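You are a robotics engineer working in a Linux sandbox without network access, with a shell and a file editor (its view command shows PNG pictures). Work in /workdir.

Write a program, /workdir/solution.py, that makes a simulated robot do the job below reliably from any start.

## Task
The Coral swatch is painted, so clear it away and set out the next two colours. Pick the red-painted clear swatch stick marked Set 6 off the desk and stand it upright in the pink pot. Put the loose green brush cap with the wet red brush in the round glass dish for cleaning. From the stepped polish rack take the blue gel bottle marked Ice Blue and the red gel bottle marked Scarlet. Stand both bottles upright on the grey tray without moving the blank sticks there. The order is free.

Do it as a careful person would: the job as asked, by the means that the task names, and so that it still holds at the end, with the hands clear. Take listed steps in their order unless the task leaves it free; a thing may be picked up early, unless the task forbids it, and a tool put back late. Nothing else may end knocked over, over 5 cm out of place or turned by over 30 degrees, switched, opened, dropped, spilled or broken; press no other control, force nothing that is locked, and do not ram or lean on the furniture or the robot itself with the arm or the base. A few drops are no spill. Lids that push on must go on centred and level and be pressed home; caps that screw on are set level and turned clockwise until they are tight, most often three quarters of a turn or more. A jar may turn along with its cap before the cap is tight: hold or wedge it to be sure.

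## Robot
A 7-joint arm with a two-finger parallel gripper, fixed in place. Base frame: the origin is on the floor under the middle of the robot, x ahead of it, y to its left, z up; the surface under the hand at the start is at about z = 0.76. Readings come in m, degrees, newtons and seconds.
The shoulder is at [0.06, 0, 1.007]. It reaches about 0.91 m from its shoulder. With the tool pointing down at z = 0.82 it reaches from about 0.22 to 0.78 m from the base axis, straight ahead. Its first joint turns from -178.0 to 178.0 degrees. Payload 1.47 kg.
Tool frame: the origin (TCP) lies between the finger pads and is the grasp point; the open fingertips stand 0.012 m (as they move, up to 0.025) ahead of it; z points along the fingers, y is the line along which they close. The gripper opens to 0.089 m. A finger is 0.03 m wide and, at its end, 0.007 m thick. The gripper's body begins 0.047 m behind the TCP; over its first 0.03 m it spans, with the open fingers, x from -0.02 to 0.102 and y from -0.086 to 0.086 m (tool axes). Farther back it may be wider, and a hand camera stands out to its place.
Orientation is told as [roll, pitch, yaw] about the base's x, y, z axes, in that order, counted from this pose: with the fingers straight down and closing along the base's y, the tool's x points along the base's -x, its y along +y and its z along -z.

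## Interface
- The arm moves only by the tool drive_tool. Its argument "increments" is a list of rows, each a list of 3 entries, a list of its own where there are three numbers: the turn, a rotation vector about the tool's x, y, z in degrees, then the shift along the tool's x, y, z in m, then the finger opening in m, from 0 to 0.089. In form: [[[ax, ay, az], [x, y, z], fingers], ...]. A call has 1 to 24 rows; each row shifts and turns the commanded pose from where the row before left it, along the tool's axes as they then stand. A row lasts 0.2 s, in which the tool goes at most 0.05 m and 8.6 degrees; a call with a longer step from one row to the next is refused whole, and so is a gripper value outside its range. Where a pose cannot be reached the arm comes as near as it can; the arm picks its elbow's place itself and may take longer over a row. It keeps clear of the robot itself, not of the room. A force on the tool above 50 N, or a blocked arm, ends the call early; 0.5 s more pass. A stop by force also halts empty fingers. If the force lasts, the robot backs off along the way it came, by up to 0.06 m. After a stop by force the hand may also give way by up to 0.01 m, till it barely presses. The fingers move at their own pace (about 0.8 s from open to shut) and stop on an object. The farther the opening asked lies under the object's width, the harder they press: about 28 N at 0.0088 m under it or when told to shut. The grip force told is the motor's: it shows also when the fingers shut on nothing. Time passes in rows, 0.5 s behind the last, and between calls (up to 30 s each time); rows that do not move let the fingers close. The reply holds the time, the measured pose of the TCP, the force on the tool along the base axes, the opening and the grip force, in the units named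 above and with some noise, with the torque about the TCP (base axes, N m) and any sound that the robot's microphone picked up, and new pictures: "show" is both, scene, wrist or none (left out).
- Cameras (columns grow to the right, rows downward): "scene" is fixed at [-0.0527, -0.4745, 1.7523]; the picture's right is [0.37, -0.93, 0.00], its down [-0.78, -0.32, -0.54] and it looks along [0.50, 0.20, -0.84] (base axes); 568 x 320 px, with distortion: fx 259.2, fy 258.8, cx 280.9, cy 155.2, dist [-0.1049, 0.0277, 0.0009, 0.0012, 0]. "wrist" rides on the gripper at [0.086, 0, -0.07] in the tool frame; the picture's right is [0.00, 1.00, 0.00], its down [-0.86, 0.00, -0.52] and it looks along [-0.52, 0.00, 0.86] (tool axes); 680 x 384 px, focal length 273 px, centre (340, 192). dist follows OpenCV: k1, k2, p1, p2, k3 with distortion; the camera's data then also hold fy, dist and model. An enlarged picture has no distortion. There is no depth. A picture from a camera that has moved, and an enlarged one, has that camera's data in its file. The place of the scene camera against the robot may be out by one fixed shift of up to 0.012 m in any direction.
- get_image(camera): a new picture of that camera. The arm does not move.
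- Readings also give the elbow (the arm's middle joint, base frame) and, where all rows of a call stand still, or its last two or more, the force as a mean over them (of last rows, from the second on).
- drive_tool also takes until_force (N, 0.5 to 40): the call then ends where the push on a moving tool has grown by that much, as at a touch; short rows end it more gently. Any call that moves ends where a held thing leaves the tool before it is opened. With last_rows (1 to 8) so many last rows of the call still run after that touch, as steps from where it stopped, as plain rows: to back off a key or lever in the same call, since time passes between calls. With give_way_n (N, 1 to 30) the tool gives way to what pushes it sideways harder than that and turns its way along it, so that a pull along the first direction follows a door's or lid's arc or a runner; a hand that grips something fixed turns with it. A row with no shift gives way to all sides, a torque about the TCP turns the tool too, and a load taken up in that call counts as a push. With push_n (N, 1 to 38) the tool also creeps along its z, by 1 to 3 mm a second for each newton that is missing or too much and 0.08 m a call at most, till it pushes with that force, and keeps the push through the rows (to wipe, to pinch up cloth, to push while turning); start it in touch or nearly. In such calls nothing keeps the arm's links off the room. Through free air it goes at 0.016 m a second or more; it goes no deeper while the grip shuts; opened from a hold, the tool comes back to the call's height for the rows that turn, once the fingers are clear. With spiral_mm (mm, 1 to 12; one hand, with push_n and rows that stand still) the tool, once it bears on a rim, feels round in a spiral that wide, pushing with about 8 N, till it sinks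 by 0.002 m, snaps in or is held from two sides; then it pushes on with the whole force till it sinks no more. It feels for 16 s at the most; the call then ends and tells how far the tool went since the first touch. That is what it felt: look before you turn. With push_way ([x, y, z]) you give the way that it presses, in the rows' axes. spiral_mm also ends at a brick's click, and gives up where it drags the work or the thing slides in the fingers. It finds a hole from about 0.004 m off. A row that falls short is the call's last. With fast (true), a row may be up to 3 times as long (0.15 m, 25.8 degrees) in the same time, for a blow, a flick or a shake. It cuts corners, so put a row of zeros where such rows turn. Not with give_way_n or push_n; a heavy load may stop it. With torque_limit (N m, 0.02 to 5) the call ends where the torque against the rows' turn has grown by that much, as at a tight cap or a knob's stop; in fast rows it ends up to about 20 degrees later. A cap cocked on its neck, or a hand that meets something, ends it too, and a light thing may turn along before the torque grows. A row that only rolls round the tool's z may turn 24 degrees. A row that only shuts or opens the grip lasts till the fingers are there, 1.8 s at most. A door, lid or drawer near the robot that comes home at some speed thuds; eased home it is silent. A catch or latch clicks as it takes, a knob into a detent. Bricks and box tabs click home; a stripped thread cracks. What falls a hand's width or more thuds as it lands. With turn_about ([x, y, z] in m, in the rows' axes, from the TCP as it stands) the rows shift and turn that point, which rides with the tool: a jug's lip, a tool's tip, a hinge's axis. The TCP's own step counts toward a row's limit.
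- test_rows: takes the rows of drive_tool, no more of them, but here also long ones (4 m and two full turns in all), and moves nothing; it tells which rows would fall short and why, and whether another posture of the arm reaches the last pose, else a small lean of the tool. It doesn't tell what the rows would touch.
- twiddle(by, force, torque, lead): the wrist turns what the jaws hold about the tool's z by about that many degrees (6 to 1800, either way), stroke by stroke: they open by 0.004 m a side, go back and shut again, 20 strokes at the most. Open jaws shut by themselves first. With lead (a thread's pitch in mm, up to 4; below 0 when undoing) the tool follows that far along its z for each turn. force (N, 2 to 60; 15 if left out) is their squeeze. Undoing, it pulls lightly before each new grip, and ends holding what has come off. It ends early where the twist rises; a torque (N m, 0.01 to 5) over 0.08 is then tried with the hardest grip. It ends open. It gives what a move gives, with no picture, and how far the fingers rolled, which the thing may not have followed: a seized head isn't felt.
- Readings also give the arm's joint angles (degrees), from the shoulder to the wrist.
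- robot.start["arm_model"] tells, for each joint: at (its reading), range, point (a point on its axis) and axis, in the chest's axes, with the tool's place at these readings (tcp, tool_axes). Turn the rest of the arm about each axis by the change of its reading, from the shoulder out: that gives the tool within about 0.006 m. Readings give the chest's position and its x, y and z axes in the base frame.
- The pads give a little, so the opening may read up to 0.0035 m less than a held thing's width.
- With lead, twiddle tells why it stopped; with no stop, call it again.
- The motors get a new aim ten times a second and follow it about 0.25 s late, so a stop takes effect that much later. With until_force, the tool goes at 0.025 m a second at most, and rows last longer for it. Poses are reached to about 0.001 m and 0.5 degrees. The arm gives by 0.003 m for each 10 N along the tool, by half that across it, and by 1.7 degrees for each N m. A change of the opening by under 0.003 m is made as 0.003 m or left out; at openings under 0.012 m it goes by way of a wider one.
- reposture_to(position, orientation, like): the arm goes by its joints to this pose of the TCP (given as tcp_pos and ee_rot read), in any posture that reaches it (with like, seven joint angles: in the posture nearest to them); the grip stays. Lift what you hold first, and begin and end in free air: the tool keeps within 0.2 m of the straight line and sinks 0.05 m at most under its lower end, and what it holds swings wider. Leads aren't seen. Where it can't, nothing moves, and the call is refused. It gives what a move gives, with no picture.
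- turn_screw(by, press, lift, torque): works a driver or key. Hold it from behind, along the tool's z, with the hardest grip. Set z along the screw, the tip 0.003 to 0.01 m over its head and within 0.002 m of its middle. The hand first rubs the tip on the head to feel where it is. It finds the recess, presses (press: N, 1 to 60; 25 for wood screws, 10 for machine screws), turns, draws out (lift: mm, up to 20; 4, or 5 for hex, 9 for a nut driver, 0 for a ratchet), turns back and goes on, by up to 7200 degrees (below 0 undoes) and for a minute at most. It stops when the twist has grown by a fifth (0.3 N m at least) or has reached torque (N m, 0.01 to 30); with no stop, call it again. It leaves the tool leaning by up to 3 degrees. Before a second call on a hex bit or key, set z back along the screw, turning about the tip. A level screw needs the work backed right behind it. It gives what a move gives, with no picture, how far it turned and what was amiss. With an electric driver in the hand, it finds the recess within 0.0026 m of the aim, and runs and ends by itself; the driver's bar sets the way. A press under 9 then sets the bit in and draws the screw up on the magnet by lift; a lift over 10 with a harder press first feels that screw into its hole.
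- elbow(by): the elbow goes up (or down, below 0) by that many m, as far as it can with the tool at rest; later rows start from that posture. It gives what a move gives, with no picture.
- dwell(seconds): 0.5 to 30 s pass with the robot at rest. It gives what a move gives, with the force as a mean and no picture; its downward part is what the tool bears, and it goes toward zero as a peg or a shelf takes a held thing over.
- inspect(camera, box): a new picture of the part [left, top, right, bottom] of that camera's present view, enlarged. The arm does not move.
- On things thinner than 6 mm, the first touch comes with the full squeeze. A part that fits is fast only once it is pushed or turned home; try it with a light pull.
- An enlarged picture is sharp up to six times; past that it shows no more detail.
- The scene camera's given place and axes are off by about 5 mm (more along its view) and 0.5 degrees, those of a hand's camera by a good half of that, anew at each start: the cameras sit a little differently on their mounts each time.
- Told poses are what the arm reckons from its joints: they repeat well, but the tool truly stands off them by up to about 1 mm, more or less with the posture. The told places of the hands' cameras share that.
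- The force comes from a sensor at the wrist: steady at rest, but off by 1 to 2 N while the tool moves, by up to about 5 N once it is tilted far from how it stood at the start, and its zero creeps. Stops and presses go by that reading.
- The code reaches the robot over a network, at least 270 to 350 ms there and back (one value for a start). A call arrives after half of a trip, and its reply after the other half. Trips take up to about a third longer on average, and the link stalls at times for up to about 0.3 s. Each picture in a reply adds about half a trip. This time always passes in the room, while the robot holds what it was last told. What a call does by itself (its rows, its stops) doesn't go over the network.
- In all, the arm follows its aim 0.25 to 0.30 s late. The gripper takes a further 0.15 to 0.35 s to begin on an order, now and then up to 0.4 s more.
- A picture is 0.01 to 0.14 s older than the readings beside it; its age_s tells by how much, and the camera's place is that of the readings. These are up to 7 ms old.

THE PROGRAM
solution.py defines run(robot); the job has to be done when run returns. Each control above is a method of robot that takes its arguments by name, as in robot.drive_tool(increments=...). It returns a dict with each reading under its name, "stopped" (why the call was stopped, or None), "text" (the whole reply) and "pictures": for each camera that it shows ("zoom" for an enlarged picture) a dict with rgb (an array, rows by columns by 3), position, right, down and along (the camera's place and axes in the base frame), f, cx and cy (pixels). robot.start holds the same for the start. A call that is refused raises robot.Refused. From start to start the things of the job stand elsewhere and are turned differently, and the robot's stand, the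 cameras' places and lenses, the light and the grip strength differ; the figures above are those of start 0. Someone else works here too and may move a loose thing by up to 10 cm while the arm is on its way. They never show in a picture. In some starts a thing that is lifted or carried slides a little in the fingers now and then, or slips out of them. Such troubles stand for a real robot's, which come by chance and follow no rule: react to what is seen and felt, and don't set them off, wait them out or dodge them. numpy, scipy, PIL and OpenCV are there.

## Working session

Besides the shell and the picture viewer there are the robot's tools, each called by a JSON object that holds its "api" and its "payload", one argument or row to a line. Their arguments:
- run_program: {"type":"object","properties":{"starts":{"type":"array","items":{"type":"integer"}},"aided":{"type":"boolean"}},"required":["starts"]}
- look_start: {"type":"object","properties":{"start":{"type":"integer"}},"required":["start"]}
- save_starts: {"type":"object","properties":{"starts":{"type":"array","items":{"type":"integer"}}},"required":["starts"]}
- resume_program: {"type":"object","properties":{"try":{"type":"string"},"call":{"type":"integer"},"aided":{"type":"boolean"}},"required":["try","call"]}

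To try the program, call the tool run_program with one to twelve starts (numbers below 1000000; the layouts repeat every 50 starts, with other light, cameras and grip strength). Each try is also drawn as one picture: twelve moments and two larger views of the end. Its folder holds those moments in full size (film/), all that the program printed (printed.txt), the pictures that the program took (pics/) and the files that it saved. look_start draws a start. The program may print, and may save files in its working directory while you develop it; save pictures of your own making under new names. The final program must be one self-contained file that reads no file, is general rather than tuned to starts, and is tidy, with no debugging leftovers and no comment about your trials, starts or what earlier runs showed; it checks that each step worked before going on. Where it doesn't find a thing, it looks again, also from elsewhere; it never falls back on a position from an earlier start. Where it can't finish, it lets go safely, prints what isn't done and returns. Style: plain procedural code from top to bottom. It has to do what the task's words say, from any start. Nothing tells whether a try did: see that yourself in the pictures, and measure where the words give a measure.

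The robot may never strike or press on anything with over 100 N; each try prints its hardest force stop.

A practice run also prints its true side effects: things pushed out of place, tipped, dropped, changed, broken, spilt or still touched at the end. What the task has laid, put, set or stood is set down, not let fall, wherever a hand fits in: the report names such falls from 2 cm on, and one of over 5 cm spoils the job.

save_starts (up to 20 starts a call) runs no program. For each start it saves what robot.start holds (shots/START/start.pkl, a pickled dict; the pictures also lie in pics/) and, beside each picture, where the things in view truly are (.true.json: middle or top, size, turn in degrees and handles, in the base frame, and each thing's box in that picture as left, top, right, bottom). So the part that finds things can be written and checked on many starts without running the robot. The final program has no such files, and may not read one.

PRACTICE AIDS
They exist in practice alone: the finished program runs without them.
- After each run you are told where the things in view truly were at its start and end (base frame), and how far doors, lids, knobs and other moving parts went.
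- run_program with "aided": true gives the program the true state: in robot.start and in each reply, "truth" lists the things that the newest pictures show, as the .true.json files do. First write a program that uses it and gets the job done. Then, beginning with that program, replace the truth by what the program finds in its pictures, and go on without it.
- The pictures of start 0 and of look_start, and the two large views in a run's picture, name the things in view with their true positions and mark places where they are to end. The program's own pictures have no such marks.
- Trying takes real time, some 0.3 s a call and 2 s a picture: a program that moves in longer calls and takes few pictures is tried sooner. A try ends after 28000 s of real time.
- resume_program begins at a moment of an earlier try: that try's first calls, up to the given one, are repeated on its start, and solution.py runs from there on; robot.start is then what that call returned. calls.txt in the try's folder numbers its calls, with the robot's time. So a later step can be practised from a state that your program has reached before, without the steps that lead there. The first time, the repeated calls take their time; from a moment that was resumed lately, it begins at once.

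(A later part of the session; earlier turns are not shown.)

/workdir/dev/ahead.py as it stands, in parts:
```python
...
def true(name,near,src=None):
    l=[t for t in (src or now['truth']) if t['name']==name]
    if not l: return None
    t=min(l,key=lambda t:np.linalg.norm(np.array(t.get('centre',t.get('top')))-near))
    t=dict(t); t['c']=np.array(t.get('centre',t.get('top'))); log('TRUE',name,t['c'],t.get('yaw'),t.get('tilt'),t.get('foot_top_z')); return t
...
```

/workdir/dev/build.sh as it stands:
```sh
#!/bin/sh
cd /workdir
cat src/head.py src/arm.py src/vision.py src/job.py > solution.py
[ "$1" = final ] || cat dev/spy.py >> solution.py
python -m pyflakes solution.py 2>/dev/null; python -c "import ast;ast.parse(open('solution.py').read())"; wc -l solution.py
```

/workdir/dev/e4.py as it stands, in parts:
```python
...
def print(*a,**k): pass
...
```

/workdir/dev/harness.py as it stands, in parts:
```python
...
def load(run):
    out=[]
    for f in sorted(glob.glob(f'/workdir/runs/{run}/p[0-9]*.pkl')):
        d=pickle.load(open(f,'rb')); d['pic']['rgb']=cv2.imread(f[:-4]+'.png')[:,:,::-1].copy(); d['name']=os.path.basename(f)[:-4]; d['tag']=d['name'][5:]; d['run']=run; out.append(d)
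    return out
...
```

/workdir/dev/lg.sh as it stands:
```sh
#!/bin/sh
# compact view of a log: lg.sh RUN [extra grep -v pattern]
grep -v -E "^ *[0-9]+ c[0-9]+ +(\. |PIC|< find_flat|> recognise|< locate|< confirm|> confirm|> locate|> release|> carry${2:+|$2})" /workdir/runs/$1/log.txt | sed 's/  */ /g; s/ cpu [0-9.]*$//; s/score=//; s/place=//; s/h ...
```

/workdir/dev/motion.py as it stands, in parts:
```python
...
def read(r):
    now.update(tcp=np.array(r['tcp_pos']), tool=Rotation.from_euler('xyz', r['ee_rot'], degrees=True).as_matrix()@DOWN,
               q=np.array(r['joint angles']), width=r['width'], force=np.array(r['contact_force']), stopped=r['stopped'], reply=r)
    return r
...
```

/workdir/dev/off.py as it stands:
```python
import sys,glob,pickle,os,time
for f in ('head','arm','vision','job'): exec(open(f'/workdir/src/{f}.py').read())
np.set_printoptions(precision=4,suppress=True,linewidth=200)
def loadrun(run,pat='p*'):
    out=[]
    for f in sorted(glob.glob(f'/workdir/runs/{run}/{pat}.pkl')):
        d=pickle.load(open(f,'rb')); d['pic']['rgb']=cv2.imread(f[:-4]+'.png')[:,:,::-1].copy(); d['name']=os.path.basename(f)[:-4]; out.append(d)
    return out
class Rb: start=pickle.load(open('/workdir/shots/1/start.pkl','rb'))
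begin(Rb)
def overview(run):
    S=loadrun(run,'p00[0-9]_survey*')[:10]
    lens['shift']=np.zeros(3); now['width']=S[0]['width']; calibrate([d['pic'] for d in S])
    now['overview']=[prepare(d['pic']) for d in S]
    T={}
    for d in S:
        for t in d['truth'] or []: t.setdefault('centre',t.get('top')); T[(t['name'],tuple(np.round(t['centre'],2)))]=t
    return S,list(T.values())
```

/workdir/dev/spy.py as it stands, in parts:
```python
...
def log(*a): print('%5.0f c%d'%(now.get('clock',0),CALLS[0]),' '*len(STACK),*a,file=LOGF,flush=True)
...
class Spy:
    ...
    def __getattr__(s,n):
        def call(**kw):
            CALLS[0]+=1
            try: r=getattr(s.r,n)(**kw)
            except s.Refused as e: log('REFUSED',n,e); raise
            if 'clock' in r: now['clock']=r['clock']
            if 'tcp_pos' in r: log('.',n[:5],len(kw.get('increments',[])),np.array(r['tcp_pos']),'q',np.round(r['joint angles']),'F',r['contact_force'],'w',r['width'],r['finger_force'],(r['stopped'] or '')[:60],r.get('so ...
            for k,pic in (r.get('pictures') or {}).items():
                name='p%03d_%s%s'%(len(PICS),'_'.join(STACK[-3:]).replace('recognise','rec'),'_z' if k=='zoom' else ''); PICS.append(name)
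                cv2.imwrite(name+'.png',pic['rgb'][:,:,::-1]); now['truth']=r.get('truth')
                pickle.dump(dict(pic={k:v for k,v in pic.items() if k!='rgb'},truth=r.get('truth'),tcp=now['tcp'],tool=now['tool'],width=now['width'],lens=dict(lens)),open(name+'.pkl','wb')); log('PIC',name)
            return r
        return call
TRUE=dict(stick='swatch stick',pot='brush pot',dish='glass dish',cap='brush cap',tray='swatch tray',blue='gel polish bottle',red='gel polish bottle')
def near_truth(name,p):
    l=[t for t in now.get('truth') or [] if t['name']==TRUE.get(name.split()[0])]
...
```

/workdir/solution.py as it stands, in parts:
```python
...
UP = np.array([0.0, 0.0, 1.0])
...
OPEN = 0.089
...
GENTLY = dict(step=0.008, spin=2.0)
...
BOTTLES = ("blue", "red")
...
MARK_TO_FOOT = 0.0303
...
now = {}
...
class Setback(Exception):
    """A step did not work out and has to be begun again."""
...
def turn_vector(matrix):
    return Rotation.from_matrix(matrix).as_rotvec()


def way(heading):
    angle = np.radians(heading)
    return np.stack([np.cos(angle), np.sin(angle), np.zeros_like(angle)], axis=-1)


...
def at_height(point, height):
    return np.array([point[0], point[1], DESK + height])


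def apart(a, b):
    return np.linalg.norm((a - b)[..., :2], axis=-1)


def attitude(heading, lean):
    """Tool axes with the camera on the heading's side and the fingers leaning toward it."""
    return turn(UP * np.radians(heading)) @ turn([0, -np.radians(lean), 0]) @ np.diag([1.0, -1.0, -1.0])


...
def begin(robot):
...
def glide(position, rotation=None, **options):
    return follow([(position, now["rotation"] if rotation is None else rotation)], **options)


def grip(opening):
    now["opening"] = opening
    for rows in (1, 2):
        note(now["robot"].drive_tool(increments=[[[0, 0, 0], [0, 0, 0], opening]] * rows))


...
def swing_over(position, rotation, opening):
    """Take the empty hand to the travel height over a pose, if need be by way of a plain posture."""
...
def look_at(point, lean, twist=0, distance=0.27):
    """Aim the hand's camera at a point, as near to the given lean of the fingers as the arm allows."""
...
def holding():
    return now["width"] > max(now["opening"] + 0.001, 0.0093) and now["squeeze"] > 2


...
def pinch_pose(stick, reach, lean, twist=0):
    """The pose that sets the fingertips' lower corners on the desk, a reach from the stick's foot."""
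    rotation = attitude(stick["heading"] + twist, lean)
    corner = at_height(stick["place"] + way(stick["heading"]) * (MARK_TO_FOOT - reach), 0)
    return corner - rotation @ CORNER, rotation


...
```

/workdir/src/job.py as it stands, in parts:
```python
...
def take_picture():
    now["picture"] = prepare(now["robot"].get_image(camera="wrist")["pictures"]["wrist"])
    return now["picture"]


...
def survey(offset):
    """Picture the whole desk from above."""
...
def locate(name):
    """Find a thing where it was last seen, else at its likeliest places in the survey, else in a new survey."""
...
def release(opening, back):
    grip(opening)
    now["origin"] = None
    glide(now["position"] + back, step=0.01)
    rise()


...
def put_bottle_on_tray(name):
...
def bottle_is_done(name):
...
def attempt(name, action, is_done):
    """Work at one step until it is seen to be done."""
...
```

{"api": "run_program", "payload": {
  "starts": [52],
  "aided": true
}}

```text
start 52: the program crashed; ended at 420 s after 256 calls; force stops 0; side effects: none; picture: runs/022_start52/film.png
truly, at the start (base frame, m): swatch stick middle [0.361, -0.22, 0.762], turned -22.0 degrees; brush pot middle [0.35, -0.04, 0.798], turned 111.0 degrees; swatch tray top [0.58, -0.595, 0.763], turned -90.0 degrees; gel polish bottle middle [0.908, 0.138, 0.817], turned -106.0 degrees; brush cap middle [0.566, -0.336, 0.768], turned 16.0 degrees; glass dish middle [0.403, -0.383, 0.775], turned 176.0 degrees; gel polish bottle middle [0.515, -0.191, 0.78], turned -37.0 degrees; marker cap middle [0.517, -0.112, 0.766], turned 17.0 degrees; marker pen middle [0.501, -0.061, 0.766], turned 17.0 degrees; gel polish box lid middle [0.614, -0.058, 0.779], turned to -0.0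 degrees (shut 0.0, open 150.0); gel polish box middle [0.616, -0.057, 0.769], turned -72.0 degrees; ten second key middle [0.751, -0.161, 0.851], slid to -0.0 (shut 0.0, open 0.002)
truly, at the end (base frame, m): swatch stick middle [0.472, -0.08, 0.765], turned 119.0 degrees; brush pot middle [0.35, -0.04, 0.798], turned 111.0 degrees; swatch tray top [0.58, -0.595, 0.763], turned -90.0 degrees; brush cap middle [0.566, -0.336, 0.768], turned 16.0 degrees; glass dish middle [0.403, -0.383, 0.775], turned 176.0 degrees; low heat key middle [0.757, -0.221, 0.851], slid to -0.0 (shut 0.0, open 0.002); sixty second key middle [0.768, -0.2, 0.855], slid to -0.0 (shut 0.0, open 0.002); thirty second key middle [0.766, -0.179, 0.855], slid to -0.0 (shut 0.0, open 0.002); ten second key middle [0.751, -0.161, 0.851], slid to -0.0 (shut 0.0, open 0.002); nail lamp middle [0.785, -0.188, 0.807], turned -83.0 degrees; oil brush cap middle [0.754, -0.353, 0.803], turned -70.0 degrees; cuticle oil bottle middle [0.754, -0.353, 0.786], turned -70.0 degrees; business card middle [0.667, -0.346, 0.76], turned -120.0 degrees; business card middle [0.72, -0.378, 0.76], turned -138.0 degrees; nail buffer middle [0.708, -0.052, 0.779], turned -87.0 degrees; brush cap middle [0.673, -0.419, 0.794], turned 3.0 degrees
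truly, parts that move: gel polish box lid turns from 0 (shut) to 150 (open) degrees: -0 at the start, -0 to -0 on the way, -0 at the end; ten second key slides from 0 (shut) to 2 (open) mm: -0 at the start, -0 to -0 on the way, -0 at the end; nail tip case lid turns from 0 (shut) to 115 (open) degrees: -0 at the start, -0 to -0 on the way, -0 at the end; thirty second key slides from 0 (shut) to 2 (open) mm: -0 at the start, -0 to -0 on the way, -0 at the end; sixty second key slides from 0 (shut) to 2 (open) mm: -0 at the start, -0 to -0 on the way, -0 at the end; low heat key slides from 0 (shut) to 2 (open) mm: -0 at the start, -0 to -0 on the way, -0 at the end
measured one.
Setback with the stick: stopped in row 15: the held thing left the tool; the commanded pose is now the measured one.
Setback with the stick: stopped in row 20: the held thing left the tool; the commanded pose is now the measured one.
Setback with the stick: it is nowhere to be seen.
t 418.8 pics 63 cpu 42
Traceback (most recent call last):
  File "solution.py", line 969, in attempt
    action()
    ~~~~~~^^
  File "solution.py", line 842, in put_stick_in_pot
    stick = locate("stick")
  File "solution.py", line 1029, in g
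    try: r=f(*a,**k)
           ~^^^^^^^^
  File "solution.py", line 662, in locate
    raise Setback("it is nowhere to be seen")
<run_path>.Setback: it is nowhere to be seen

During handling of the above exception, another exception occurred:

Traceback (most recent call last):
  File "solution.py", line 1044, in run
    try: _run(Spy(robot))
         ~~~~^^^^^^^^^^^^
  File "solution.py", line 987, in run
    undone = [lack for name, lack, action, is_done in steps if not attempt(name, action, is_done)]
                                                                   ~~~~~~~^^^^^^^^^^^^^^^^^^^^^^^
  File "solution.py", line 1029, in g
    try: r=f(*a,**k)
           ~^^^^^^^^
  File "solution.py", line 974, in attempt
    recover(name)
    ~~~~~~~^^^^^^
  File "solution.py", line 1029, in g
    try: r=f(*a,**k)
           ~^^^^^^^^
  File "solution.py", line 730, in recover
    release(max(now["opening"], now["width"] + 0.012), UP * 0.03)
    ~~~~~~~^^^^^^^^^^^^^^^^^^^^^^^^^^^^^^^^^^^^^^^^^^^^^^^^^^^^^^
  File "solution.py", line 1029, in g
    try: r=f(*a,**k)
           ~^^^^^^^^
  File "solution.py", line 709, in release
    grip(opening)
    ~~~~^^^^^^^^^
  File "solution.py", line 244, in grip
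    note(now["robot"].drive_tool(increments=[[[0, 0, 0], [0, 0, 0], opening]] * rows))
         ~~~~~~~~~~~~~~~~~~~~~~~^^^^^^^^^^^^^^^^^^^^^^^^^^^^^^^^^^^^^^^^^^^^^^^^^^^^^
  File "solution.py", line 1008, in call
    try: r=getattr(s.r,n)(**kw)
           ~~~~~~~~~~~~~~^^^^^^
Refused: 0.1008 is not a number from 0 to 0.089
```

```bash
cd /workdir && dev/lg.sh 022_start52 | head -60; grep -n -E "^ *[0-9]+ c(5[3-9]|6[0-6]) +\." runs/022_start52/log.txt | sed 's/  */ /g' | cut -c1-200
```

```text
 0 c0 > survey 0
 46 c35 < recognise = {0.5079 [ 0.4032 -0.3846 0.791 ] h0} TRUE [0.403, -0.383, 0.775] yaw 176.0 tilt 0
 46 c35 > attempt stick fn fn
 54 c41 < recognise = {0.682 [ 0.3497 -0.0401 0.835 ] h0} TRUE [0.35, -0.04, 0.798] yaw 111.0 tilt 0
 66 c46 < recognise = {0.9587 [ 0.3428 -0.2126 0.761 ] h157.9} TRUE [0.361, -0.22, 0.762] yaw -22.0 tilt 0
 66 c46 > pinch 0.066 52
 79 c54 < recognise = {0.94 [ 0.3415 -0.2118 0.761 ] h157.8} TRUE [0.361, -0.22, 0.762] yaw -22.0 tilt 0
 90 c59 < pinch = [ 0.384 -0.2288 0.7883]
 92 c60 > stand_in_pot [0.025 0.0002 0.0776] 38
 94 c61 ! carry stopped in row 6: the held thing left the tool; the commanded pose is now the measured one
 94 c61 ! stand_in_pot stopped in row 6: the held thing left the tool; the commanded pose is now the measured one
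 94 c61 > recover stick
 109 c72 < recognise = {0.6533 [ 0.3497 -0.0403 0.835 ] h0} TRUE [0.35, -0.04, 0.798] yaw 111.0 tilt 0
 114 c77 < recognise = {0.8984 [ 0.3412 -0.2191 0.761 ] h160} TRUE [0.36, -0.225, 0.761] yaw -19.0 tilt 179
 114 c77 > pinch 0.066 52
 128 c85 < recognise = {0.8988 [ 0.3404 -0.2182 0.761 ] h160.4} TRUE [0.36, -0.225, 0.761] yaw -19.0 tilt 179
 139 c90 < pinch = [ 0.3828 -0.2344 0.7881]
 141 c91 > stand_in_pot [ 0.025 -0.0005 0.0776] 38
 150 c93 ! carry stopped in row 13: the held thing left the tool; the commanded pose is now the measured one
 150 c93 ! stand_in_pot stopped in row 13: the held thing left the tool; the commanded pose is now the measured one
 150 c93 > recover stick
 165 c104 < recognise = {0.6735 [ 0.3498 -0.04 0.835 ] h0} TRUE [0.35, -0.04, 0.798] yaw 111.0 tilt 0
 171 c109 < recognise = {0.9626 [ 0.3705 -0.234 0.761 ] h165.4} TRUE [0.39, -0.239, 0.762] yaw -15.0 tilt 0
 171 c109 > pinch 0.066 52
 184 c117 < recognise = {0.9124 [ 0.3691 -0.233 0.761 ] h165} TRUE [0.39, -0.239, 0.762] yaw -15.0 tilt 0
 195 c122 < pinch = [ 0.4134 -0.2446 0.7884]
 197 c123 > stand_in_pot [0.025 0.0001 0.0776] 38
 206 c125 ! carry stopped in row 15: the held thing left the tool; the commanded pose is now the measured one
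 206 c125 ! stand_in_pot stopped in row 15: the held thing left the tool; the commanded pose is now the measured one
 206 c125 > recover stick
 222 c136 < recognise = {0.657 [ 0.35 -0.0402 0.835 ] h0} TRUE [0.35, -0.04, 0.798] yaw 111.0 tilt 0
 227 c141 < recognise = {0.946 [ 0.4064 -0.254 0.761 ] h120} TRUE [0.416, -0.27, 0.761] yaw -60.0 tilt 179
 227 c141 > pinch 0.066 45
 240 c149 < recognise = {0.9544 [ 0.4049 -0.253 0.761 ] h120} TRUE [0.416, -0.27, 0.761] yaw -60.0 tilt 179
 251 c154 < pinch = [ 0.4274 -0.2901 0.7892]
 253 c155 > stand_in_pot [0.0313 0.0001 0.0721] 45
 279 c160 ! carry stopped in row 20: the held thing left the tool; the commanded pose is now the measured one
 279 c160 ! stand_in_pot stopped in row 20: the held thing left the tool; the commanded pose is now the measured one
 279 c160 > recover stick
 293 c171 < recognise = {0.6759 [ 0.35 -0.0403 0.835 ] h0} TRUE [0.35, -0.04, 0.798] yaw 111.0 tilt 0
 298 c175 < recognise = None
 304 c180 < recognise = None
 318 c185 < recognise = None
 324 c190 < recognise = None
 332 c196 < recognise = None
 339 c202 < recognise = None
 339 c202 > survey -8
 397 c238 < recognise = None
 404 c244 < recognise = None
 411 c250 < recognise = None
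 419 c255 < recognise = None
 419 c255 ! locate it is nowhere to be seen
 419 c255 > recover stick
 419 c256 REFUSED drive_tool 0.1008 is not a number from 0 to 0.089
Traceback (most recent call last):
 File "solution.py", line 969, in attempt
 action()
 ~~~~~~^^
 File "solution.py", line 842, in put_stick_in_pot
 stick = locate("stick")
97: 83 c55 . drive 7 [ 0.3838 -0.2287 0.7933] q [ 5. 56. -48. 89. 19. 101. 150.] F [-0.3, 0.5, 0.4] w 0.0237 0.1 
98: 85 c56 . drive 7 [ 0.384 -0.2288 0.7883] q [ 4. 56. -47. 89. 20. 101. 150.] F [-0.3, 0.6, 1.0] w 0.0237 0.1 stopped in row 5: the force on the tool changed by as much a 
99: 86 c57 . drive 1 [ 0.3841 -0.2289 0.7882] q [ 4. 56. -47. 89. 20. 101. 150.] F [-1.3, 1.7, 8.2] w 0.0231 0.0 
100: 88 c58 . drive 1 [ 0.3851 -0.2295 0.7882] q [ 4. 57. -47. 89. 20. 101. 151.] F [-0.1, 0.3, 7.9] w 0.0104 17.8 
101: 90 c59 . drive 2 [ 0.3851 -0.2295 0.7882] q [ 4. 57. -47. 89. 20. 101. 151.] F [-0.1, 0.6, 8.1] w 0.0104 17.4 
103: 92 c60 . drive 6 [ 0.3841 -0.2291 0.8001] q [ 5. 55. -48. 89. 19. 102. 150.] F [-0.2, 0.5, 0.0] w 0.0104 17.9 
106: 94 c61 . drive 24 [ 0.3833 -0.2291 0.846 ] q [ 6. 51. -50. 89. 16. 106. 150.] F [0.0, 0.4, 0.0] w 0.0085 0.1 stopped in row 6: the held thing left the tool; the commande 
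111: 95 c62 . drive 1 [ 0.3833 -0.229 0.8461] q [ 6. 51. -50. 89. 16. 106. 150.] F [0.0, 0.5, 0.2] w 0.0204 0.1 
112: 96 c63 . drive 2 [ 0.3833 -0.229 0.8461] q [ 6. 51. -50. 89. 16. 106. 150.] F [0.0, 0.2, 0.3] w 0.0204 0.0 
113: 98 c64 . drive 4 [ 0.3833 -0.2293 0.8757] q [ 7. 48. -52. 88. 14. 109. 150.] F [-0.2, 0.4, 0.2] w 0.0204 0.0 
114: 100 c65 . drive 3 [ 0.3829 -0.2293 0.9802] q [ 7. 42. -55. 80. 9. 122. 149.] F [-0.4, 0.5, 0.0] w 0.0204 0.2 
116: 104 c66 . repos 0 [ 0.3725 -0.0427 1.0031] q [ -7. -41. -0. 149. -0. 62. 0.] F [0.0, -0.4, 0.0] w 0.0204 0.0 
```

View /workdir/runs/022_start52/film.png

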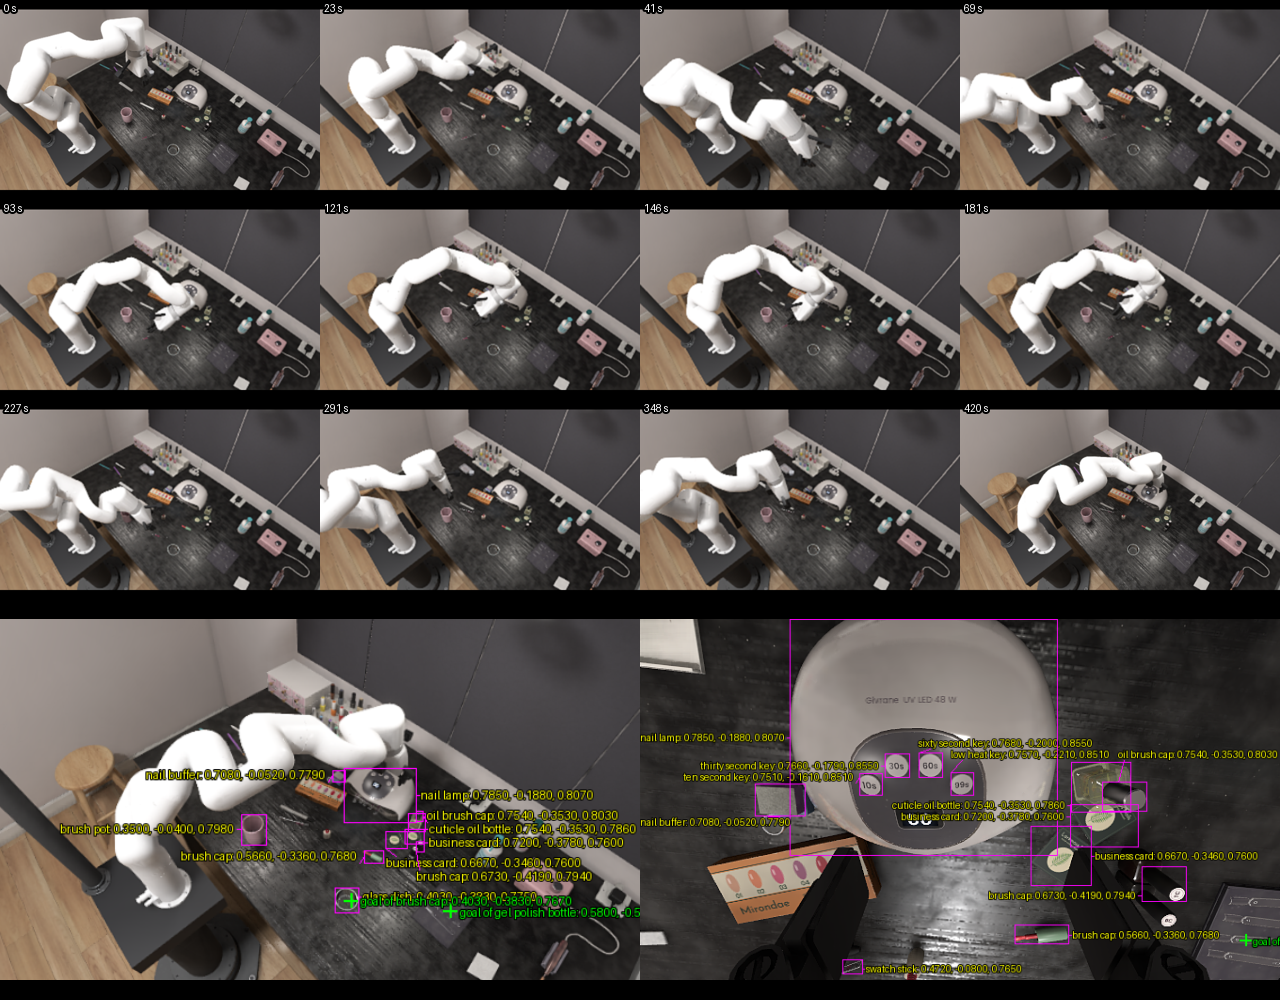

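```bash
cd /workdir && grep -E "^ *[0-9]+ c(8[7-9]|9[0-3]|119|12[0-5]|15[1-9]|160) +\." runs/022_start52/log.txt | sed 's/  */ /g' | cut -c1-130; echo; grep -E "^ *[0-9]+ c(5[6-9]|6[0-9]|70) +\." runs/021_start51/log.txt | sed 's/  */ /g' | cut -c1-130; cat runs/022_start52/printed.txt | head; sed -n 55,64p runs/022_start52/calls.txt | cut -c1-200
```

```text
 134 c87 . drive 8 [ 0.3828 -0.2344 0.7881] q [ 5. 56. -47. 89. 18. 100. 149.] F [-0.2, 0.6, 0.7] w 0.0241 0.1 stopped in row 5: t
 135 c88 . drive 1 [ 0.3829 -0.2345 0.788 ] q [ 5. 57. -47. 89. 18. 100. 149.] F [-1.5, 2.2, 8.2] w 0.0241 0.1 
 137 c89 . drive 1 [ 0.384 -0.2347 0.7882] q [ 5. 57. -47. 89. 18. 100. 149.] F [-0.4, 0.8, 8.0] w 0.0104 14.4 
 139 c90 . drive 2 [ 0.384 -0.2347 0.7882] q [ 5. 57. -47. 89. 18. 100. 149.] F [-0.6, 0.9, 8.1] w 0.0104 14.7 
 141 c91 . drive 6 [ 0.3834 -0.2344 0.8007] q [ 5. 55. -48. 89. 18. 101. 149.] F [-0.1, 0.4, 0.0] w 0.0104 15.8 
 146 c92 . drive 24 [ 0.3833 -0.2338 0.9435] q [ 15. 34. -58. 95. 10. 104. 151.] F [-0.7, 0.2, -0.1] w 0.0104 15.4 
 150 c93 . drive 21 [ 0.3829 -0.2342 0.9444] q [ 36. 1. -70. 118. -3. 77. 167.] F [-0.5, -0.1, 0.3] w 0.0075 0.0 stopped in row 13
 190 c119 . drive 8 [ 0.4134 -0.2446 0.7884] q [ -0. 58. -41. 80. 13. 102. 150.] F [-0.4, 0.4, 0.9] w 0.0237 0.0 stopped in row 5:
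 191 c120 . drive 1 [ 0.4135 -0.2447 0.7884] q [ -0. 58. -41. 80. 13. 102. 150.] F [-1.6, 2.0, 7.9] w 0.0237 0.0 
 193 c121 . drive 1 [ 0.4138 -0.2463 0.7884] q [ -0. 58. -41. 80. 14. 102. 150.] F [-1.4, 0.1, 7.3] w 0.0104 16.1 
 195 c122 . drive 2 [ 0.4138 -0.2462 0.7884] q [ -0. 58. -41. 80. 14. 102. 150.] F [-1.2, 0.1, 7.2] w 0.0104 15.8 
 197 c123 . drive 6 [ 0.4139 -0.2439 0.8006] q [ 0. 57. -41. 81. 13. 103. 150.] F [-0.3, 0.4, 0.1] w 0.0104 16.4 
 202 c124 . drive 24 [ 0.4144 -0.2451 0.9424] q [ 7. 36. -49. 86. 8. 106. 150.] F [-0.4, 0.2, 0.0] w 0.0104 15.9 
 206 c125 . drive 21 [ 0.4144 -0.2446 0.9422] q [ 21. 7. -56. 114. 2. 74. 159.] F [0.0, 0.1, 0.1] w 0.0068 0.1 stopped in row 15: 
 247 c151 . drive 7 [ 0.4274 -0.2901 0.7892] q [ -68. 56. 36. 77. -12. 97. -151.] F [-0.6, 0.6, 0.3] w 0.0237 0.0 stopped in row 5
 248 c152 . drive 1 [ 0.4276 -0.2901 0.7891] q [ -68. 56. 36. 77. -12. 98. -151.] F [-1.8, 1.3, 6.7] w 0.0241 0.5 
 250 c153 . drive 1 [ 0.4277 -0.2909 0.789 ] q [ -68. 56. 36. 77. -12. 97. -151.] F [-0.7, 0.0, 6.5] w 0.0104 16.7 
 251 c154 . drive 2 [ 0.4275 -0.291 0.789 ] q [ -69. 56. 36. 77. -12. 97. -152.] F [-0.7, 0.6, 7.1] w 0.0104 17.3 
 253 c155 . drive 6 [ 0.4269 -0.2901 0.8017] q [ -69. 54. 37. 78. -11. 98. -151.] F [-0.2, 0.4, -0.1] w 0.0104 17.2 
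 258 c156 . drive 24 [ 0.4263 -0.2899 0.9389] q [ -74. 34. 41. 84. -7. 99. -151.] F [-0.3, 0.3, 0.1] w 0.0104 16.9 
 263 c157 . drive 17 [ 0.4264 -0.2901 0.939 ] q [ -83. 2. 45. 120. -1. 58. -158.] F [-0.4, -0.1, -0.3] w 0.0104 17.2 
 268 c158 . drive 24 [ 0.4293 -0.1891 0.9393] q [ -81. -14. 51. 131. 13. 58. -110.] F [-0.2, 0.1, -0.2] w 0.0104 17.9 
 275 c159 . drive 24 [ 0.411 -0.0968 0.9397] q [-78. -35. 56. 139. 31. 66. -66.] F [-0.2, -0.3, -0.1] w 0.0104 18.2 
 279 c160 . drive 24 [ 0.3823 -0.0444 0.9391] q [-78. -46. 58. 139. 36. 79. -33.] F [-0.3, 0.3, 0.1] w 0.0023 0.0 stopped in row 2

 88 c56 . drive 8 [ 0.2399 -0.3287 0.7871] q [-107. 37. 32. 112. 12. 78. -147.] F [0.2, 0.0, 0.9] w 0.0236 0.1 stopped in row 7: t
 90 c57 . drive 1 [ 0.24 -0.3287 0.787 ] q [-107. 38. 32. 112. 12. 78. -147.] F [-0.6, 1.3, 9.2] w 0.024 0.9 
 91 c58 . drive 1 [ 0.24 -0.3298 0.7867] q [-107. 38. 32. 112. 12. 78. -147.] F [-0.4, 0.2, 9.1] w 0.0104 18.4 
 92 c59 . drive 2 [ 0.24 -0.3298 0.7867] q [-107. 38. 32. 112. 12. 78. -147.] F [-0.2, 0.1, 9.0] w 0.0104 18.2 
 95 c60 . drive 6 [ 0.2398 -0.3291 0.799 ] q [-107. 36. 32. 112. 12. 80. -147.] F [0.3, 0.0, 0.1] w 0.0104 18.2 
 100 c61 . drive 24 [ 0.2401 -0.3286 0.9426] q [-110. 10. 36. 114. 19. 90. -146.] F [0.2, -0.2, -0.1] w 0.0104 18.7 
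 106 c62 . drive 21 [ 0.2407 -0.3285 0.9429] q [-107. -23. 42. 138. 17. 60. -143.] F [0.0, -0.2, 0.0] w 0.0104 18.8 
 111 c63 . drive 24 [ 0.3578 -0.1887 0.942 ] q [ -95. -38. 54. 140. 33. 68. -111.] F [0.1, -0.1, 0.0] w 0.0104 18.4 
 117 c64 . drive 24 [ 0.3991 -0.0113 0.9422] q [-76. -57. 60. 140. 47. 81. -75.] F [0.0, 0.1, 0.0] w 0.0104 18.5 
 123 c65 . drive 24 [0.3469 0.102 0.9416] q [-69. -66. 65. 132. 44. 101. -48.] F [0.1, -0.2, -0.2] w 0.0104 18.6 
 125 c66 . drive 9 [0.3201 0.0923 0.9424] q [-76. -63. 73. 125. 34. 110. -47.] F [0.2, -0.3, 0.0] w 0.0104 18.5 
 131 c69 . drive 18 [0.316 0.0904 0.8467] q [-76. -66. 85. 133. 45. 100. -47.] F [0.3, 0.0, 0.0] w 0.0104 18.4 
 133 c70 . drive 10 [0.3163 0.0906 0.8432] q [-77. -66. 86. 133. 45. 99. -47.] F [0.3, -0.3, 0.3] w 0.0104 18.2 stopped in row 6: 
Setback with the stick: stopped in row 6: the held thing left the tool; the commanded pose is now the measured one.
Setback with the stick: stopped in row 13: the held thing left the tool; the commanded pose is now the measured one.
Setback with the stick: stopped in row 15: the held thing left the tool; the commanded pose is now the measured one.
Setback with the stick: stopped in row 20: the held thing left the tool; the commanded pose is now the measured one.
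Setback with the stick: it is nowhere to be seen.
t 418.8 pics 63 cpu 42
Traceback (most recent call last):
  File "solution.py", line 969, in attempt
    action()
    ~~~~~~^^
55 83.0 s drive_tool
56 84.8 s drive_tool
57 85.9 s drive_tool
58 88.2 s drive_tool
59 89.5 s drive_tool
60 91.5 s drive_tool
61 93.5 s drive_tool
62 95.0 s drive_tool
63 96.3 s drive_tool
64 97.9 s drive_tool
```

```bash
cd /workdir && python - <<'E'
s=open('dev/spy.py').read()
s=s.replace("""open(name+'.pkl','wb')); log('PIC',name)
""","""open(name+'.pkl','wb')); log('PIC',name)
                if now['origin'] is not None and r.get('truth') and k!='zoom':
                    t=min(r['truth'],key=lambda t:np.linalg.norm(np.array(t.get('centre',t.get('top')))-now['tcp']))
                    log('INHAND',t['name'],np.round((np.array(t.get('centre',t.get('top')))-now['tcp'])@now['tool']*1000),'tilt',t.get('tilt'),'w',now['width'])
""")
open('dev/spy.py','w').write(s)
j=open('src/job.py').read()
j=j.replace("release(max(now[\"opening\"], now[\"width\"] + 0.012), UP * 0.03)","release(min(now[\"width\"] + 0.012, OPEN), UP * 0.03)")
open('src/job.py','w').write(j)
E
cat > dev/x3.py <<'E'
_follow=follow
def follow(*a,**k):
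    r=_follow(*a,**k)
    if now['origin'] is not None: take_picture()
    return r
def _run(robot):
    begin(robot); now['surveys']=0; survey(0); locate('dish')
    attempt('cap',put_cap_in_dish,cap_is_done)
    for n in BOTTLES: attempt(n,lambda: put_bottle_on_tray(n), lambda: bottle_is_done(n))
E
dev/build.sh; cat dev/x3.py >> solution.py; python - <<'E'
import json
for t in json.load(open('/workdir/shots/1/pics/000_scene.true.json'))['things']:
    if t['name'] in('swatch stick','brush cap','gel polish bottle'): print(t)
E
```

```text
1049 solution.py
{'name': 'swatch stick', 'centre': [0.25, -0.305, 0.762], 'size': [0.1, 0.01, 0.003], 'yaw': -113.0, 'tilt': 0, 'foot_top_z': [0.76, 0.763]}
{'name': 'brush cap', 'centre': [0.566, -0.336, 0.768], 'size': [0.015, 0.015, 0.06], 'yaw': 16.0, 'tilt': 90, 'foot_top_z': [0.76, 0.775], 'box': [285, 187, 291, 201]}
```

{"api": "run_program", "payload": {
  "starts": [52],
  "aided": true
}}

```text
start 52: the program ran to its end; ended at 263 s after 179 calls; force stops 0; side effects: none; picture: runs/023_start52/film.png
truly, at the start (base frame, m): swatch stick middle [0.361, -0.22, 0.762], turned -22.0 degrees; brush pot middle [0.35, -0.04, 0.798], turned 111.0 degrees; swatch tray top [0.58, -0.595, 0.763], turned -90.0 degrees; gel polish bottle middle [0.908, 0.138, 0.817], turned -106.0 degrees; brush cap middle [0.566, -0.336, 0.768], turned 16.0 degrees; glass dish middle [0.403, -0.383, 0.775], turned 176.0 degrees; gel polish bottle middle [0.515, -0.191, 0.78], turned -37.0 degrees; marker cap middle [0.517, -0.112, 0.766], turned 17.0 degrees; marker pen middle [0.501, -0.061, 0.766], turned 17.0 degrees; gel polish box lid middle [0.614, -0.058, 0.779], turned to -0.0 degrees (shut 0.0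, open 150.0); gel polish box middle [0.616, -0.057, 0.769], turned -72.0 degrees; ten second key middle [0.751, -0.161, 0.851], slid to -0.0 (shut 0.0, open 0.002)
truly, at the end (base frame, m): swatch stick middle [0.361, -0.22, 0.762], turned -22.0 degrees; gel polish bottle middle [0.533, -0.568, 0.783], turned 175.0 degrees; swatch tray top [0.58, -0.595, 0.763], turned -90.0 degrees; gel polish bottle middle [0.528, -0.593, 0.783], turned -169.0 degrees; brush cap middle [0.406, -0.387, 0.782], turned 41.0 degrees; glass dish middle [0.403, -0.384, 0.775], turned 175.0 degrees; brush cap middle [0.533, -0.568, 0.797], turned 175.0 degrees; brush cap middle [0.528, -0.593, 0.797], turned -169.0 degrees; swatch stick middle [0.555, -0.597, 0.765], turned 86.0 degrees; swatch stick middle [0.582, -0.595, 0.765], turned 91.0 degrees; swatch tray middle [0.58, -0.595, 0.764], turned -90.0 degrees; swatch stick middle [0.609, -0.597, 0.765], turned 88.0 degrees; swatch stick middle [0.636, -0.595, 0.765], turned 93.0 degrees; brush cap middle [0.646, -0.421, 0.794], turned -89.0 degrees; brush cap middle [0.673, -0.419, 0.794], turned 3.0 degrees; base coat bottle middle [0.646, -0.421, 0.78], turned -89.0 degrees
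truly, parts that move: gel polish box lid turns from 0 (shut) to 150 (open) degrees: -0 at the start, -0 to -0 on the way, -0 at the end; ten second key slides from 0 (shut) to 2 (open) mm: -0 at the start, -0 to -0 on the way, -0 at the end; nail tip case lid turns from 0 (shut) to 115 (open) degrees: -0 at the start, -0 to -0 on the way, -0 at the end; thirty second key slides from 0 (shut) to 2 (open) mm: -0 at the start, -0 to -0 on the way, -0 at the end; sixty second key slides from 0 (shut) to 2 (open) mm: -0 at the start, -0 to -0 on the way, -0 at the end; low heat key slides from 0 (shut) to 2 (open) mm: -0 at the start, -0 to -0 on the way, -0 at the end; cleanser pump slides from 0 (shut) to 12 (open) mm: -0 at the start, -0 to -0 on the way, -0 at the end
t 259.9 pics 62 cpu 20
```

```bash
cd /workdir && dev/lg.sh 023_start52
```

```text
 0 c0 > survey 0
 45 c35 < recognise = {0.5075 [ 0.4035 -0.3847 0.791 ] h0} TRUE [0.403, -0.383, 0.775] yaw 176.0 tilt 0
 45 c35 > attempt cap fn fn
 51 c41 < recognise = {0.5131 [ 0.4033 -0.3847 0.791 ] h0} TRUE [0.403, -0.383, 0.775] yaw 176.0 tilt 0
 65 c47 < recognise = {0.9061 [ 0.5704 -0.349 0.768 ] h107.1} TRUE [0.566, -0.336, 0.768] yaw 16.0 tilt 90
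 76 c55 < recognise = {0.8241 [ 0.5678 -0.3437 0.768 ] h106.1} TRUE [0.566, -0.336, 0.768] yaw 16.0 tilt 90
 87 c60 INHAND brush cap [-15. 1. 22.] tilt 90 w 0.0152
 90 c62 INHAND brush cap [-15. -0. 21.] tilt 52 w 0.0152
 90 c63 INHAND brush cap [-15. -0. 21.] tilt 52 w 0.0152
 90 c64 < recognise = {0.4641 [ 0.4033 -0.3846 0.791 ] h0} TRUE [0.403, -0.383, 0.775] yaw 176.0 tilt 0
 94 c66 INHAND brush cap [-16. 0. 20.] tilt 51 w 0.0152
 100 c68 INHAND brush cap [-15. 0. 20.] tilt 51 w 0.0152
 107 c72 > cap_is_done
 114 c79 < recognise = {0.4773 [ 0.4032 -0.3857 0.791 ] h0} TRUE [0.403, -0.384, 0.775] yaw 175.0 tilt 0
 114 c79 < cap_is_done = True
 114 c79 < attempt = True
 114 c79 > attempt blue fn fn
 114 c79 > choose_spot True
 125 c85 < recognise = {0.8814 [ 0.5809 -0.5975 0.764 ] h0} TRUE [0.58, -0.595, 0.764] yaw -90.0 tilt 0
 125 c85 < choose_spot = [ 0.5304 -0.5675 0.764 ]
 133 c91 < fit_disc pic blue [0.8349 0.1784 0.845 ] = (0.9655,[0.8398 0.1798 0.8339])
 133 c91 < recognise = {0.7885 [0.8398 0.1798 0.8339] h0} TRUE [0.84, 0.179, 0.785] yaw -121.0 tilt 0
 146 c98 < fit_disc pic blue [0.8389 0.1792 0.8339] = (0.9402,[0.8398 0.1794 0.8308])
 146 c98 < recognise = {0.7524 [0.8398 0.1794 0.8308] h0} TRUE [0.84, 0.179, 0.785] yaw -121.0 tilt 0
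 149 c101 < fit_disc pic blue [0.8393 0.1797 0.8308] = (0.9547,[0.8392 0.1796 0.8307])
 149 c101 < recognise = {0.7467 [0.8392 0.1796 0.8307] h0} TRUE [0.84, 0.179, 0.785] yaw -121.0 tilt 0
 155 c105 INHAND brush cap [-17. 1. 23.] tilt 0 w 0.0152
 158 c107 INHAND brush cap [-17. -1. 23.] tilt 0 w 0.0152
 166 c110 INHAND brush cap [-19. 1. 24.] tilt 0 w 0.0152
 169 c112 INHAND brush cap [-19. 1. 24.] tilt 0 w 0.0152
 169 c112 > set_down 0.045 1.5
 174 c114 INHAND brush cap [-19. 1. 24.] tilt 0 w 0.0152
 176 c116 INHAND brush cap [-19. 0. 24.] tilt 0 w 0.0152
 176 c116 < set_down = True
 184 c120 > bottle_is_done blue
 192 c127 < recognise = {0.8397 [ 0.581 -0.5976 0.764 ] h0} TRUE [0.58, -0.595, 0.764] yaw -90.0 tilt 0
 192 c129 < fit_disc pic blue [ 0.533 -0.5687 0.828 ] = (0.966,[ 0.533 -0.5687 0.8281])
 192 c129 < recognise = {0.7474 [ 0.533 -0.5687 0.8281] h0} TRUE [0.533, -0.568, 0.783] yaw 175.0 tilt 0
 192 c129 < bottle_is_done = True
 192 c129 < attempt = True
 192 c129 > attempt red fn fn
 192 c129 > choose_spot False
 199 c135 < recognise = {0.8371 [ 0.581 -0.5971 0.764 ] h0} TRUE [0.58, -0.595, 0.764] yaw -90.0 tilt 0
 199 c135 < choose_spot = [ 0.5295 -0.5921 0.764 ]
 208 c141 < fit_disc pic red [0.9159 0.1384 0.845 ] = (0.9708,[0.9094 0.1382 0.8609])
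 208 c141 < recognise = {0.8654 [0.9094 0.1382 0.8609] h0} TRUE [0.908, 0.138, 0.817] yaw -106.0 tilt 0
 216 c148 < fit_disc pic red [0.9091 0.1388 0.8609] = (0.9225,[0.9085 0.1389 0.8621])
 216 c148 < recognise = {0.878 [0.9085 0.1389 0.8621] h0} TRUE [0.908, 0.138, 0.817] yaw -106.0 tilt 0
 220 c151 < fit_disc pic red [0.9082 0.1393 0.8621] = (0.9272,[0.9078 0.1392 0.8626])
 220 c151 < recognise = {0.8493 [0.9078 0.1392 0.8626] h0} TRUE [0.908, 0.138, 0.817] yaw -106.0 tilt 0
 226 c155 INHAND brush cap [-17. 1. 24.] tilt 0 w 0.0164
 229 c157 INHAND brush cap [-16. 1. 24.] tilt 0 w 0.0164
 237 c160 INHAND brush cap [-17. 0. 24.] tilt 0 w 0.0164
 239 c162 INHAND brush cap [-18. 1. 24.] tilt 0 w 0.0164
 239 c162 > set_down 0.045 1.5
 242 c164 INHAND brush cap [-17. 1. 24.] tilt 0 w 0.0164
 244 c166 INHAND brush cap [-18. 1. 24.] tilt 0 w 0.0164
 244 c166 < set_down = True
 251 c170 > bottle_is_done red
 260 c177 < recognise = {0.8231 [ 0.581 -0.5968 0.764 ] h0} TRUE [0.58, -0.595, 0.764] yaw -90.0 tilt 0
 260 c179 < fit_disc pic red [ 0.5278 -0.5941 0.828 ] = (0.9773,[ 0.5275 -0.594 0.8268])
 260 c179 < recognise = {0.8327 [ 0.5275 -0.594 0.8268] h0} TRUE [0.528, -0.593, 0.783] yaw -169.0 tilt 0
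 260 c179 < bottle_is_done = True
 260 c179 < attempt = True
 260 c179 END {'shift': array([-0.0025, -0.0004, 0.0013]), 'gain': array([0.9828, 1.007 , 1.0104], dtype=float32)}
```

```bash
cd /workdir
cat > dev/x4.py <<'E'
def true_stick():
    take_picture()
    l=[t for t in now['truth'] if t['name']=='swatch stick' and t['centre'][0]<0.54 and t['centre'][1]>-0.5]
    return l[0] if l else None
def trial(lean,reach,press,close,hold):
    t=true_stick()
    if t is None:
        look_at(at_height(now['position'],0),15); t=true_stick()
    h=t['yaw']+180
    st=dict(place=at_height(t['centre'],0.001)+way(h)*(0.05-MARK_TO_FOOT),heading=h)
    p,R=pinch_pose(st,reach,lean)
    if np.linalg.norm(turn_vector(now['rotation'].T@R))>0.5 or apart(p,now['position'])>0.1: swing_over(p,R,0.024)
    grip(0.024); glide(p+UP*0.008,R)
    glide(p-UP*0.008,step=0.002,touch=2); z=now['position']
    glide(z-UP*press); grip(close); w,f=now['width'],now['squeeze']; t0=now['clock']
    res='held'
    try:
        glide(z+UP*0.012,step=0.003)
        if not holding(): raise Setback('no hold')
        while now['clock']-t0<hold:
            follow([(z+UP*0.03,attitude(h,lean-8)),(z+UP*0.012,R)]*3,**GENTLY)
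        s=true_stick(); res+=' tilt %s in hand %s'%(s['tilt'],np.round((np.array(s['centre'])-now['tcp'])@now['tool']*1000))
        glide(z+UP*0.001,R,step=0.003)
    except Setback as e: res='DROP '+str(e)[:18]
    log('RES',(lean,reach,press,close),'flip',t['tilt'],'w',w,f,'z',round(z[2]-p[2],4),'t',round(now['clock']-t0),res)
    grip(0.024); glide(now['position']+UP*0.03)
def _run(robot):
    begin(robot); now['clock']=robot.start['clock']
    for a in [(52,.066,.003,.008),(52,.066,.003,.009),(52,.066,.0015,.008),(52,.066,.005,.008),(52,.052,.003,.008),(52,.066,.003,.005),(57,.066,.003,.008),(52,.066,.003,.008)]:
        for _ in range(2): trial(*a,40)
E
dev/build.sh; cat dev/x4.py >> solution.py
```

```text
1049 solution.py
```

{"api": "resume_program", "payload": {
  "try": "022_start52",
  "call": 46,
  "aided": true
}}

```text
start 52: the program crashed; ended at 600 s after 258 calls; force stops 0; side effects: none; picture: runs/024_start52/film.png
truly, at the start (base frame, m): swatch stick middle [0.361, -0.22, 0.762], turned -22.0 degrees; brush pot middle [0.35, -0.04, 0.798], turned 111.0 degrees; swatch tray top [0.58, -0.595, 0.763], turned -90.0 degrees; gel polish bottle middle [0.908, 0.138, 0.817], turned -106.0 degrees; brush cap middle [0.566, -0.336, 0.768], turned 16.0 degrees; glass dish middle [0.403, -0.383, 0.775], turned 176.0 degrees; gel polish bottle middle [0.515, -0.191, 0.78], turned -37.0 degrees; marker cap middle [0.517, -0.112, 0.766], turned 17.0 degrees; marker pen middle [0.501, -0.061, 0.766], turned 17.0 degrees; gel polish box lid middle [0.614, -0.058, 0.779], turned to -0.0 degrees (shut 0.0, open 150.0); gel polish box middle [0.616, -0.057, 0.769], turned -72.0 degrees; ten second key middle [0.751, -0.161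, 0.851], slid to -0.0 (shut 0.0, open 0.002)
truly, at the end (base frame, m): swatch stick middle [0.38, -0.266, 0.762], turned 146.0 degrees; brush pot middle [0.35, -0.04, 0.798], turned 111.0 degrees; swatch tray top [0.58, -0.595, 0.763], turned -90.0 degrees; brush cap middle [0.566, -0.336, 0.768], turned 16.0 degrees; glass dish middle [0.403, -0.383, 0.775], turned 176.0 degrees; gel polish bottle middle [0.515, -0.191, 0.78], turned -37.0 degrees; marker cap middle [0.517, -0.112, 0.766], turned 17.0 degrees; marker pen middle [0.501, -0.061, 0.766], turned 17.0 degrees; gel polish box lid middle [0.614, -0.058, 0.779], turned to -0.0 degrees (shut 0.0, open 150.0); gel polish box middle [0.616, -0.057, 0.769], turned -72.0 degrees; business card middle [0.667, -0.346, 0.76], turned -120.0 degrees; brush cap middle [0.646, -0.421, 0.794], turned -89.0 degrees; base coat bottle middle [0.646, -0.421, 0.78], turned -89.0 degrees; brush cap middle [0.673, -0.419, 0.794], turned 3.0 degrees; top coat bottle middle [0.673, -0.419, 0.78], turned 3.0 degrees; swatch stick middle [0.732, -0.225, 0.772], turned 16.0 degrees
truly, parts that move: gel polish box lid turns from 0 (shut) to 150 (open) degrees: -0 at the start, -0 to -0 on the way, -0 at the end; ten second key slides from 0 (shut) to 2 (open) mm: -0 at the start, -0 to -0 on the way, -0 at the end; thirty second key slides from 0 (shut) to 2 (open) mm: -0 at the start, -0 to -0 on the way, -0 at the end; low heat key slides from 0 (shut) to 2 (open) mm: -0 at the start, -0 to -0 on the way, -0 at the end; nail tip case lid turns from 0 (shut) to 115 (open) degrees: -0 at the start, -0 to -0 on the way, -0 at the end; sixty second key slides from 0 (shut) to 2 (open) mm: -0 at the start, -0 to -0 on the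 way, -0 at the end
t 599.8 pics 18 cpu 2
Traceback (most recent call last):
  File "solution.py", line 1047, in run
    try: _run(Spy(robot))
         ~~~~^^^^^^^^^^^^
  File "solution.py", line 1079, in _run
    for _ in range(2): trial(*a,40)
                       ~~~~~^^^^^^^
  File "solution.py", line 1061, in trial
    if np.linalg.norm(turn_vector(now['rotation'].T@R))>0.5 or apart(p,now['position'])>0.1: swing_over(p,R,0.024)
                                                                                             ~~~~~~~~~~^^^^^^^^^^^
  File "solution.py", line 270, in swing_over
    raise Setback("a place is out of reach")
<run_path>.Setback: a place is out of reach
```

```bash
cd /workdir && grep RES runs/024_start52/log.txt | sed 's/  */ /g'; ls runs/024_start52/*.png | head -3
```

```text
 92 c15 RES (52, 0.066, 0.003, 0.008) flip 0 w 0.0104 18.3 z 0.0004 t 4 DROP stopped in row 6: 
 119 c30 RES (52, 0.066, 0.003, 0.008) flip 0 w 0.0104 18.3 z 0.0005 t 12 DROP stopped in row 9: 
 146 c45 RES (52, 0.066, 0.003, 0.009) flip 179 w 0.0104 15.2 z 0.0005 t 12 DROP stopped in row 11:
 187 c64 RES (52, 0.066, 0.003, 0.009) flip 179 w 0.0104 16.6 z 0.0006 t 26 DROP stopped in row 7: 
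 251 c90 RES (52, 0.066, 0.0015, 0.008) flip 179 w 0.0104 15.5 z 0.0006 t 49 held tilt 178 in hand [-4. -1. 39.]
 313 c115 RES (52, 0.066, 0.0015, 0.008) flip 179 w 0.0104 16.5 z 0.0005 t 47 held tilt 178 in hand [-6. -1. 37.]
 376 c141 RES (52, 0.066, 0.005, 0.008) flip 179 w 0.0104 16.8 z 0.0006 t 48 held tilt 178 in hand [-6. -1. 41.]
 406 c156 RES (52, 0.066, 0.005, 0.008) flip 179 w 0.0104 16.5 z 0.0003 t 15 DROP stopped in row 23:
 458 c178 RES (52, 0.052, 0.003, 0.008) flip 0 w 0.0104 18.0 z 0.0002 t 28 DROP stopped in row 15:
 480 c191 RES (52, 0.052, 0.003, 0.008) flip 0 w 0.0104 13.8 z 0.0005 t 7 DROP stopped in row 20:
 498 c204 RES (52, 0.066, 0.003, 0.005) flip 0 w 0.0104 17.7 z 0.0004 t 4 DROP stopped in row 6: 
 514 c216 RES (52, 0.066, 0.003, 0.005) flip 0 w 0.0104 17.9 z 0.0002 t 2 DROP stopped in row 5: 
 540 c231 RES (57, 0.066, 0.003, 0.008) flip 0 w 0.0104 17.6 z 0.0 t 11 DROP stopped in row 4: 
 596 c254 RES (57, 0.066, 0.003, 0.008) flip 0 w 0.0104 17.5 z 0.0001 t 42 DROP stopped in row 11:
runs/024_start52/film.png
runs/024_start52/p000_.png
runs/024_start52/p001_.png
```

```bash
cd /workdir && python - <<'E'
s=open('dev/x4.py').read()
s=s.replace("if not holding(): raise Setback('no hold')","s=true_stick()\n        if s['centre'][2]<0.767: raise Setback('no hold')")
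i=s.index("    for a in [")
s=s[:i]+"""    for a in [(52,.066,.0015,.010),(52,.066,.0015,.0096),(52,.066,.003,.0098),(52,.066,.0015,.0103),(52,.066,.0015,.008),(52,.066,.0005,.0096)]:
        for _ in range(2):
            try: trial(*a,40)
            except Setback as e: log('RES fail',e); return
"""
open('dev/x4.py','w').write(s)
E
dev/build.sh; cat dev/x4.py >> solution.py
```

```text
1049 solution.py
```

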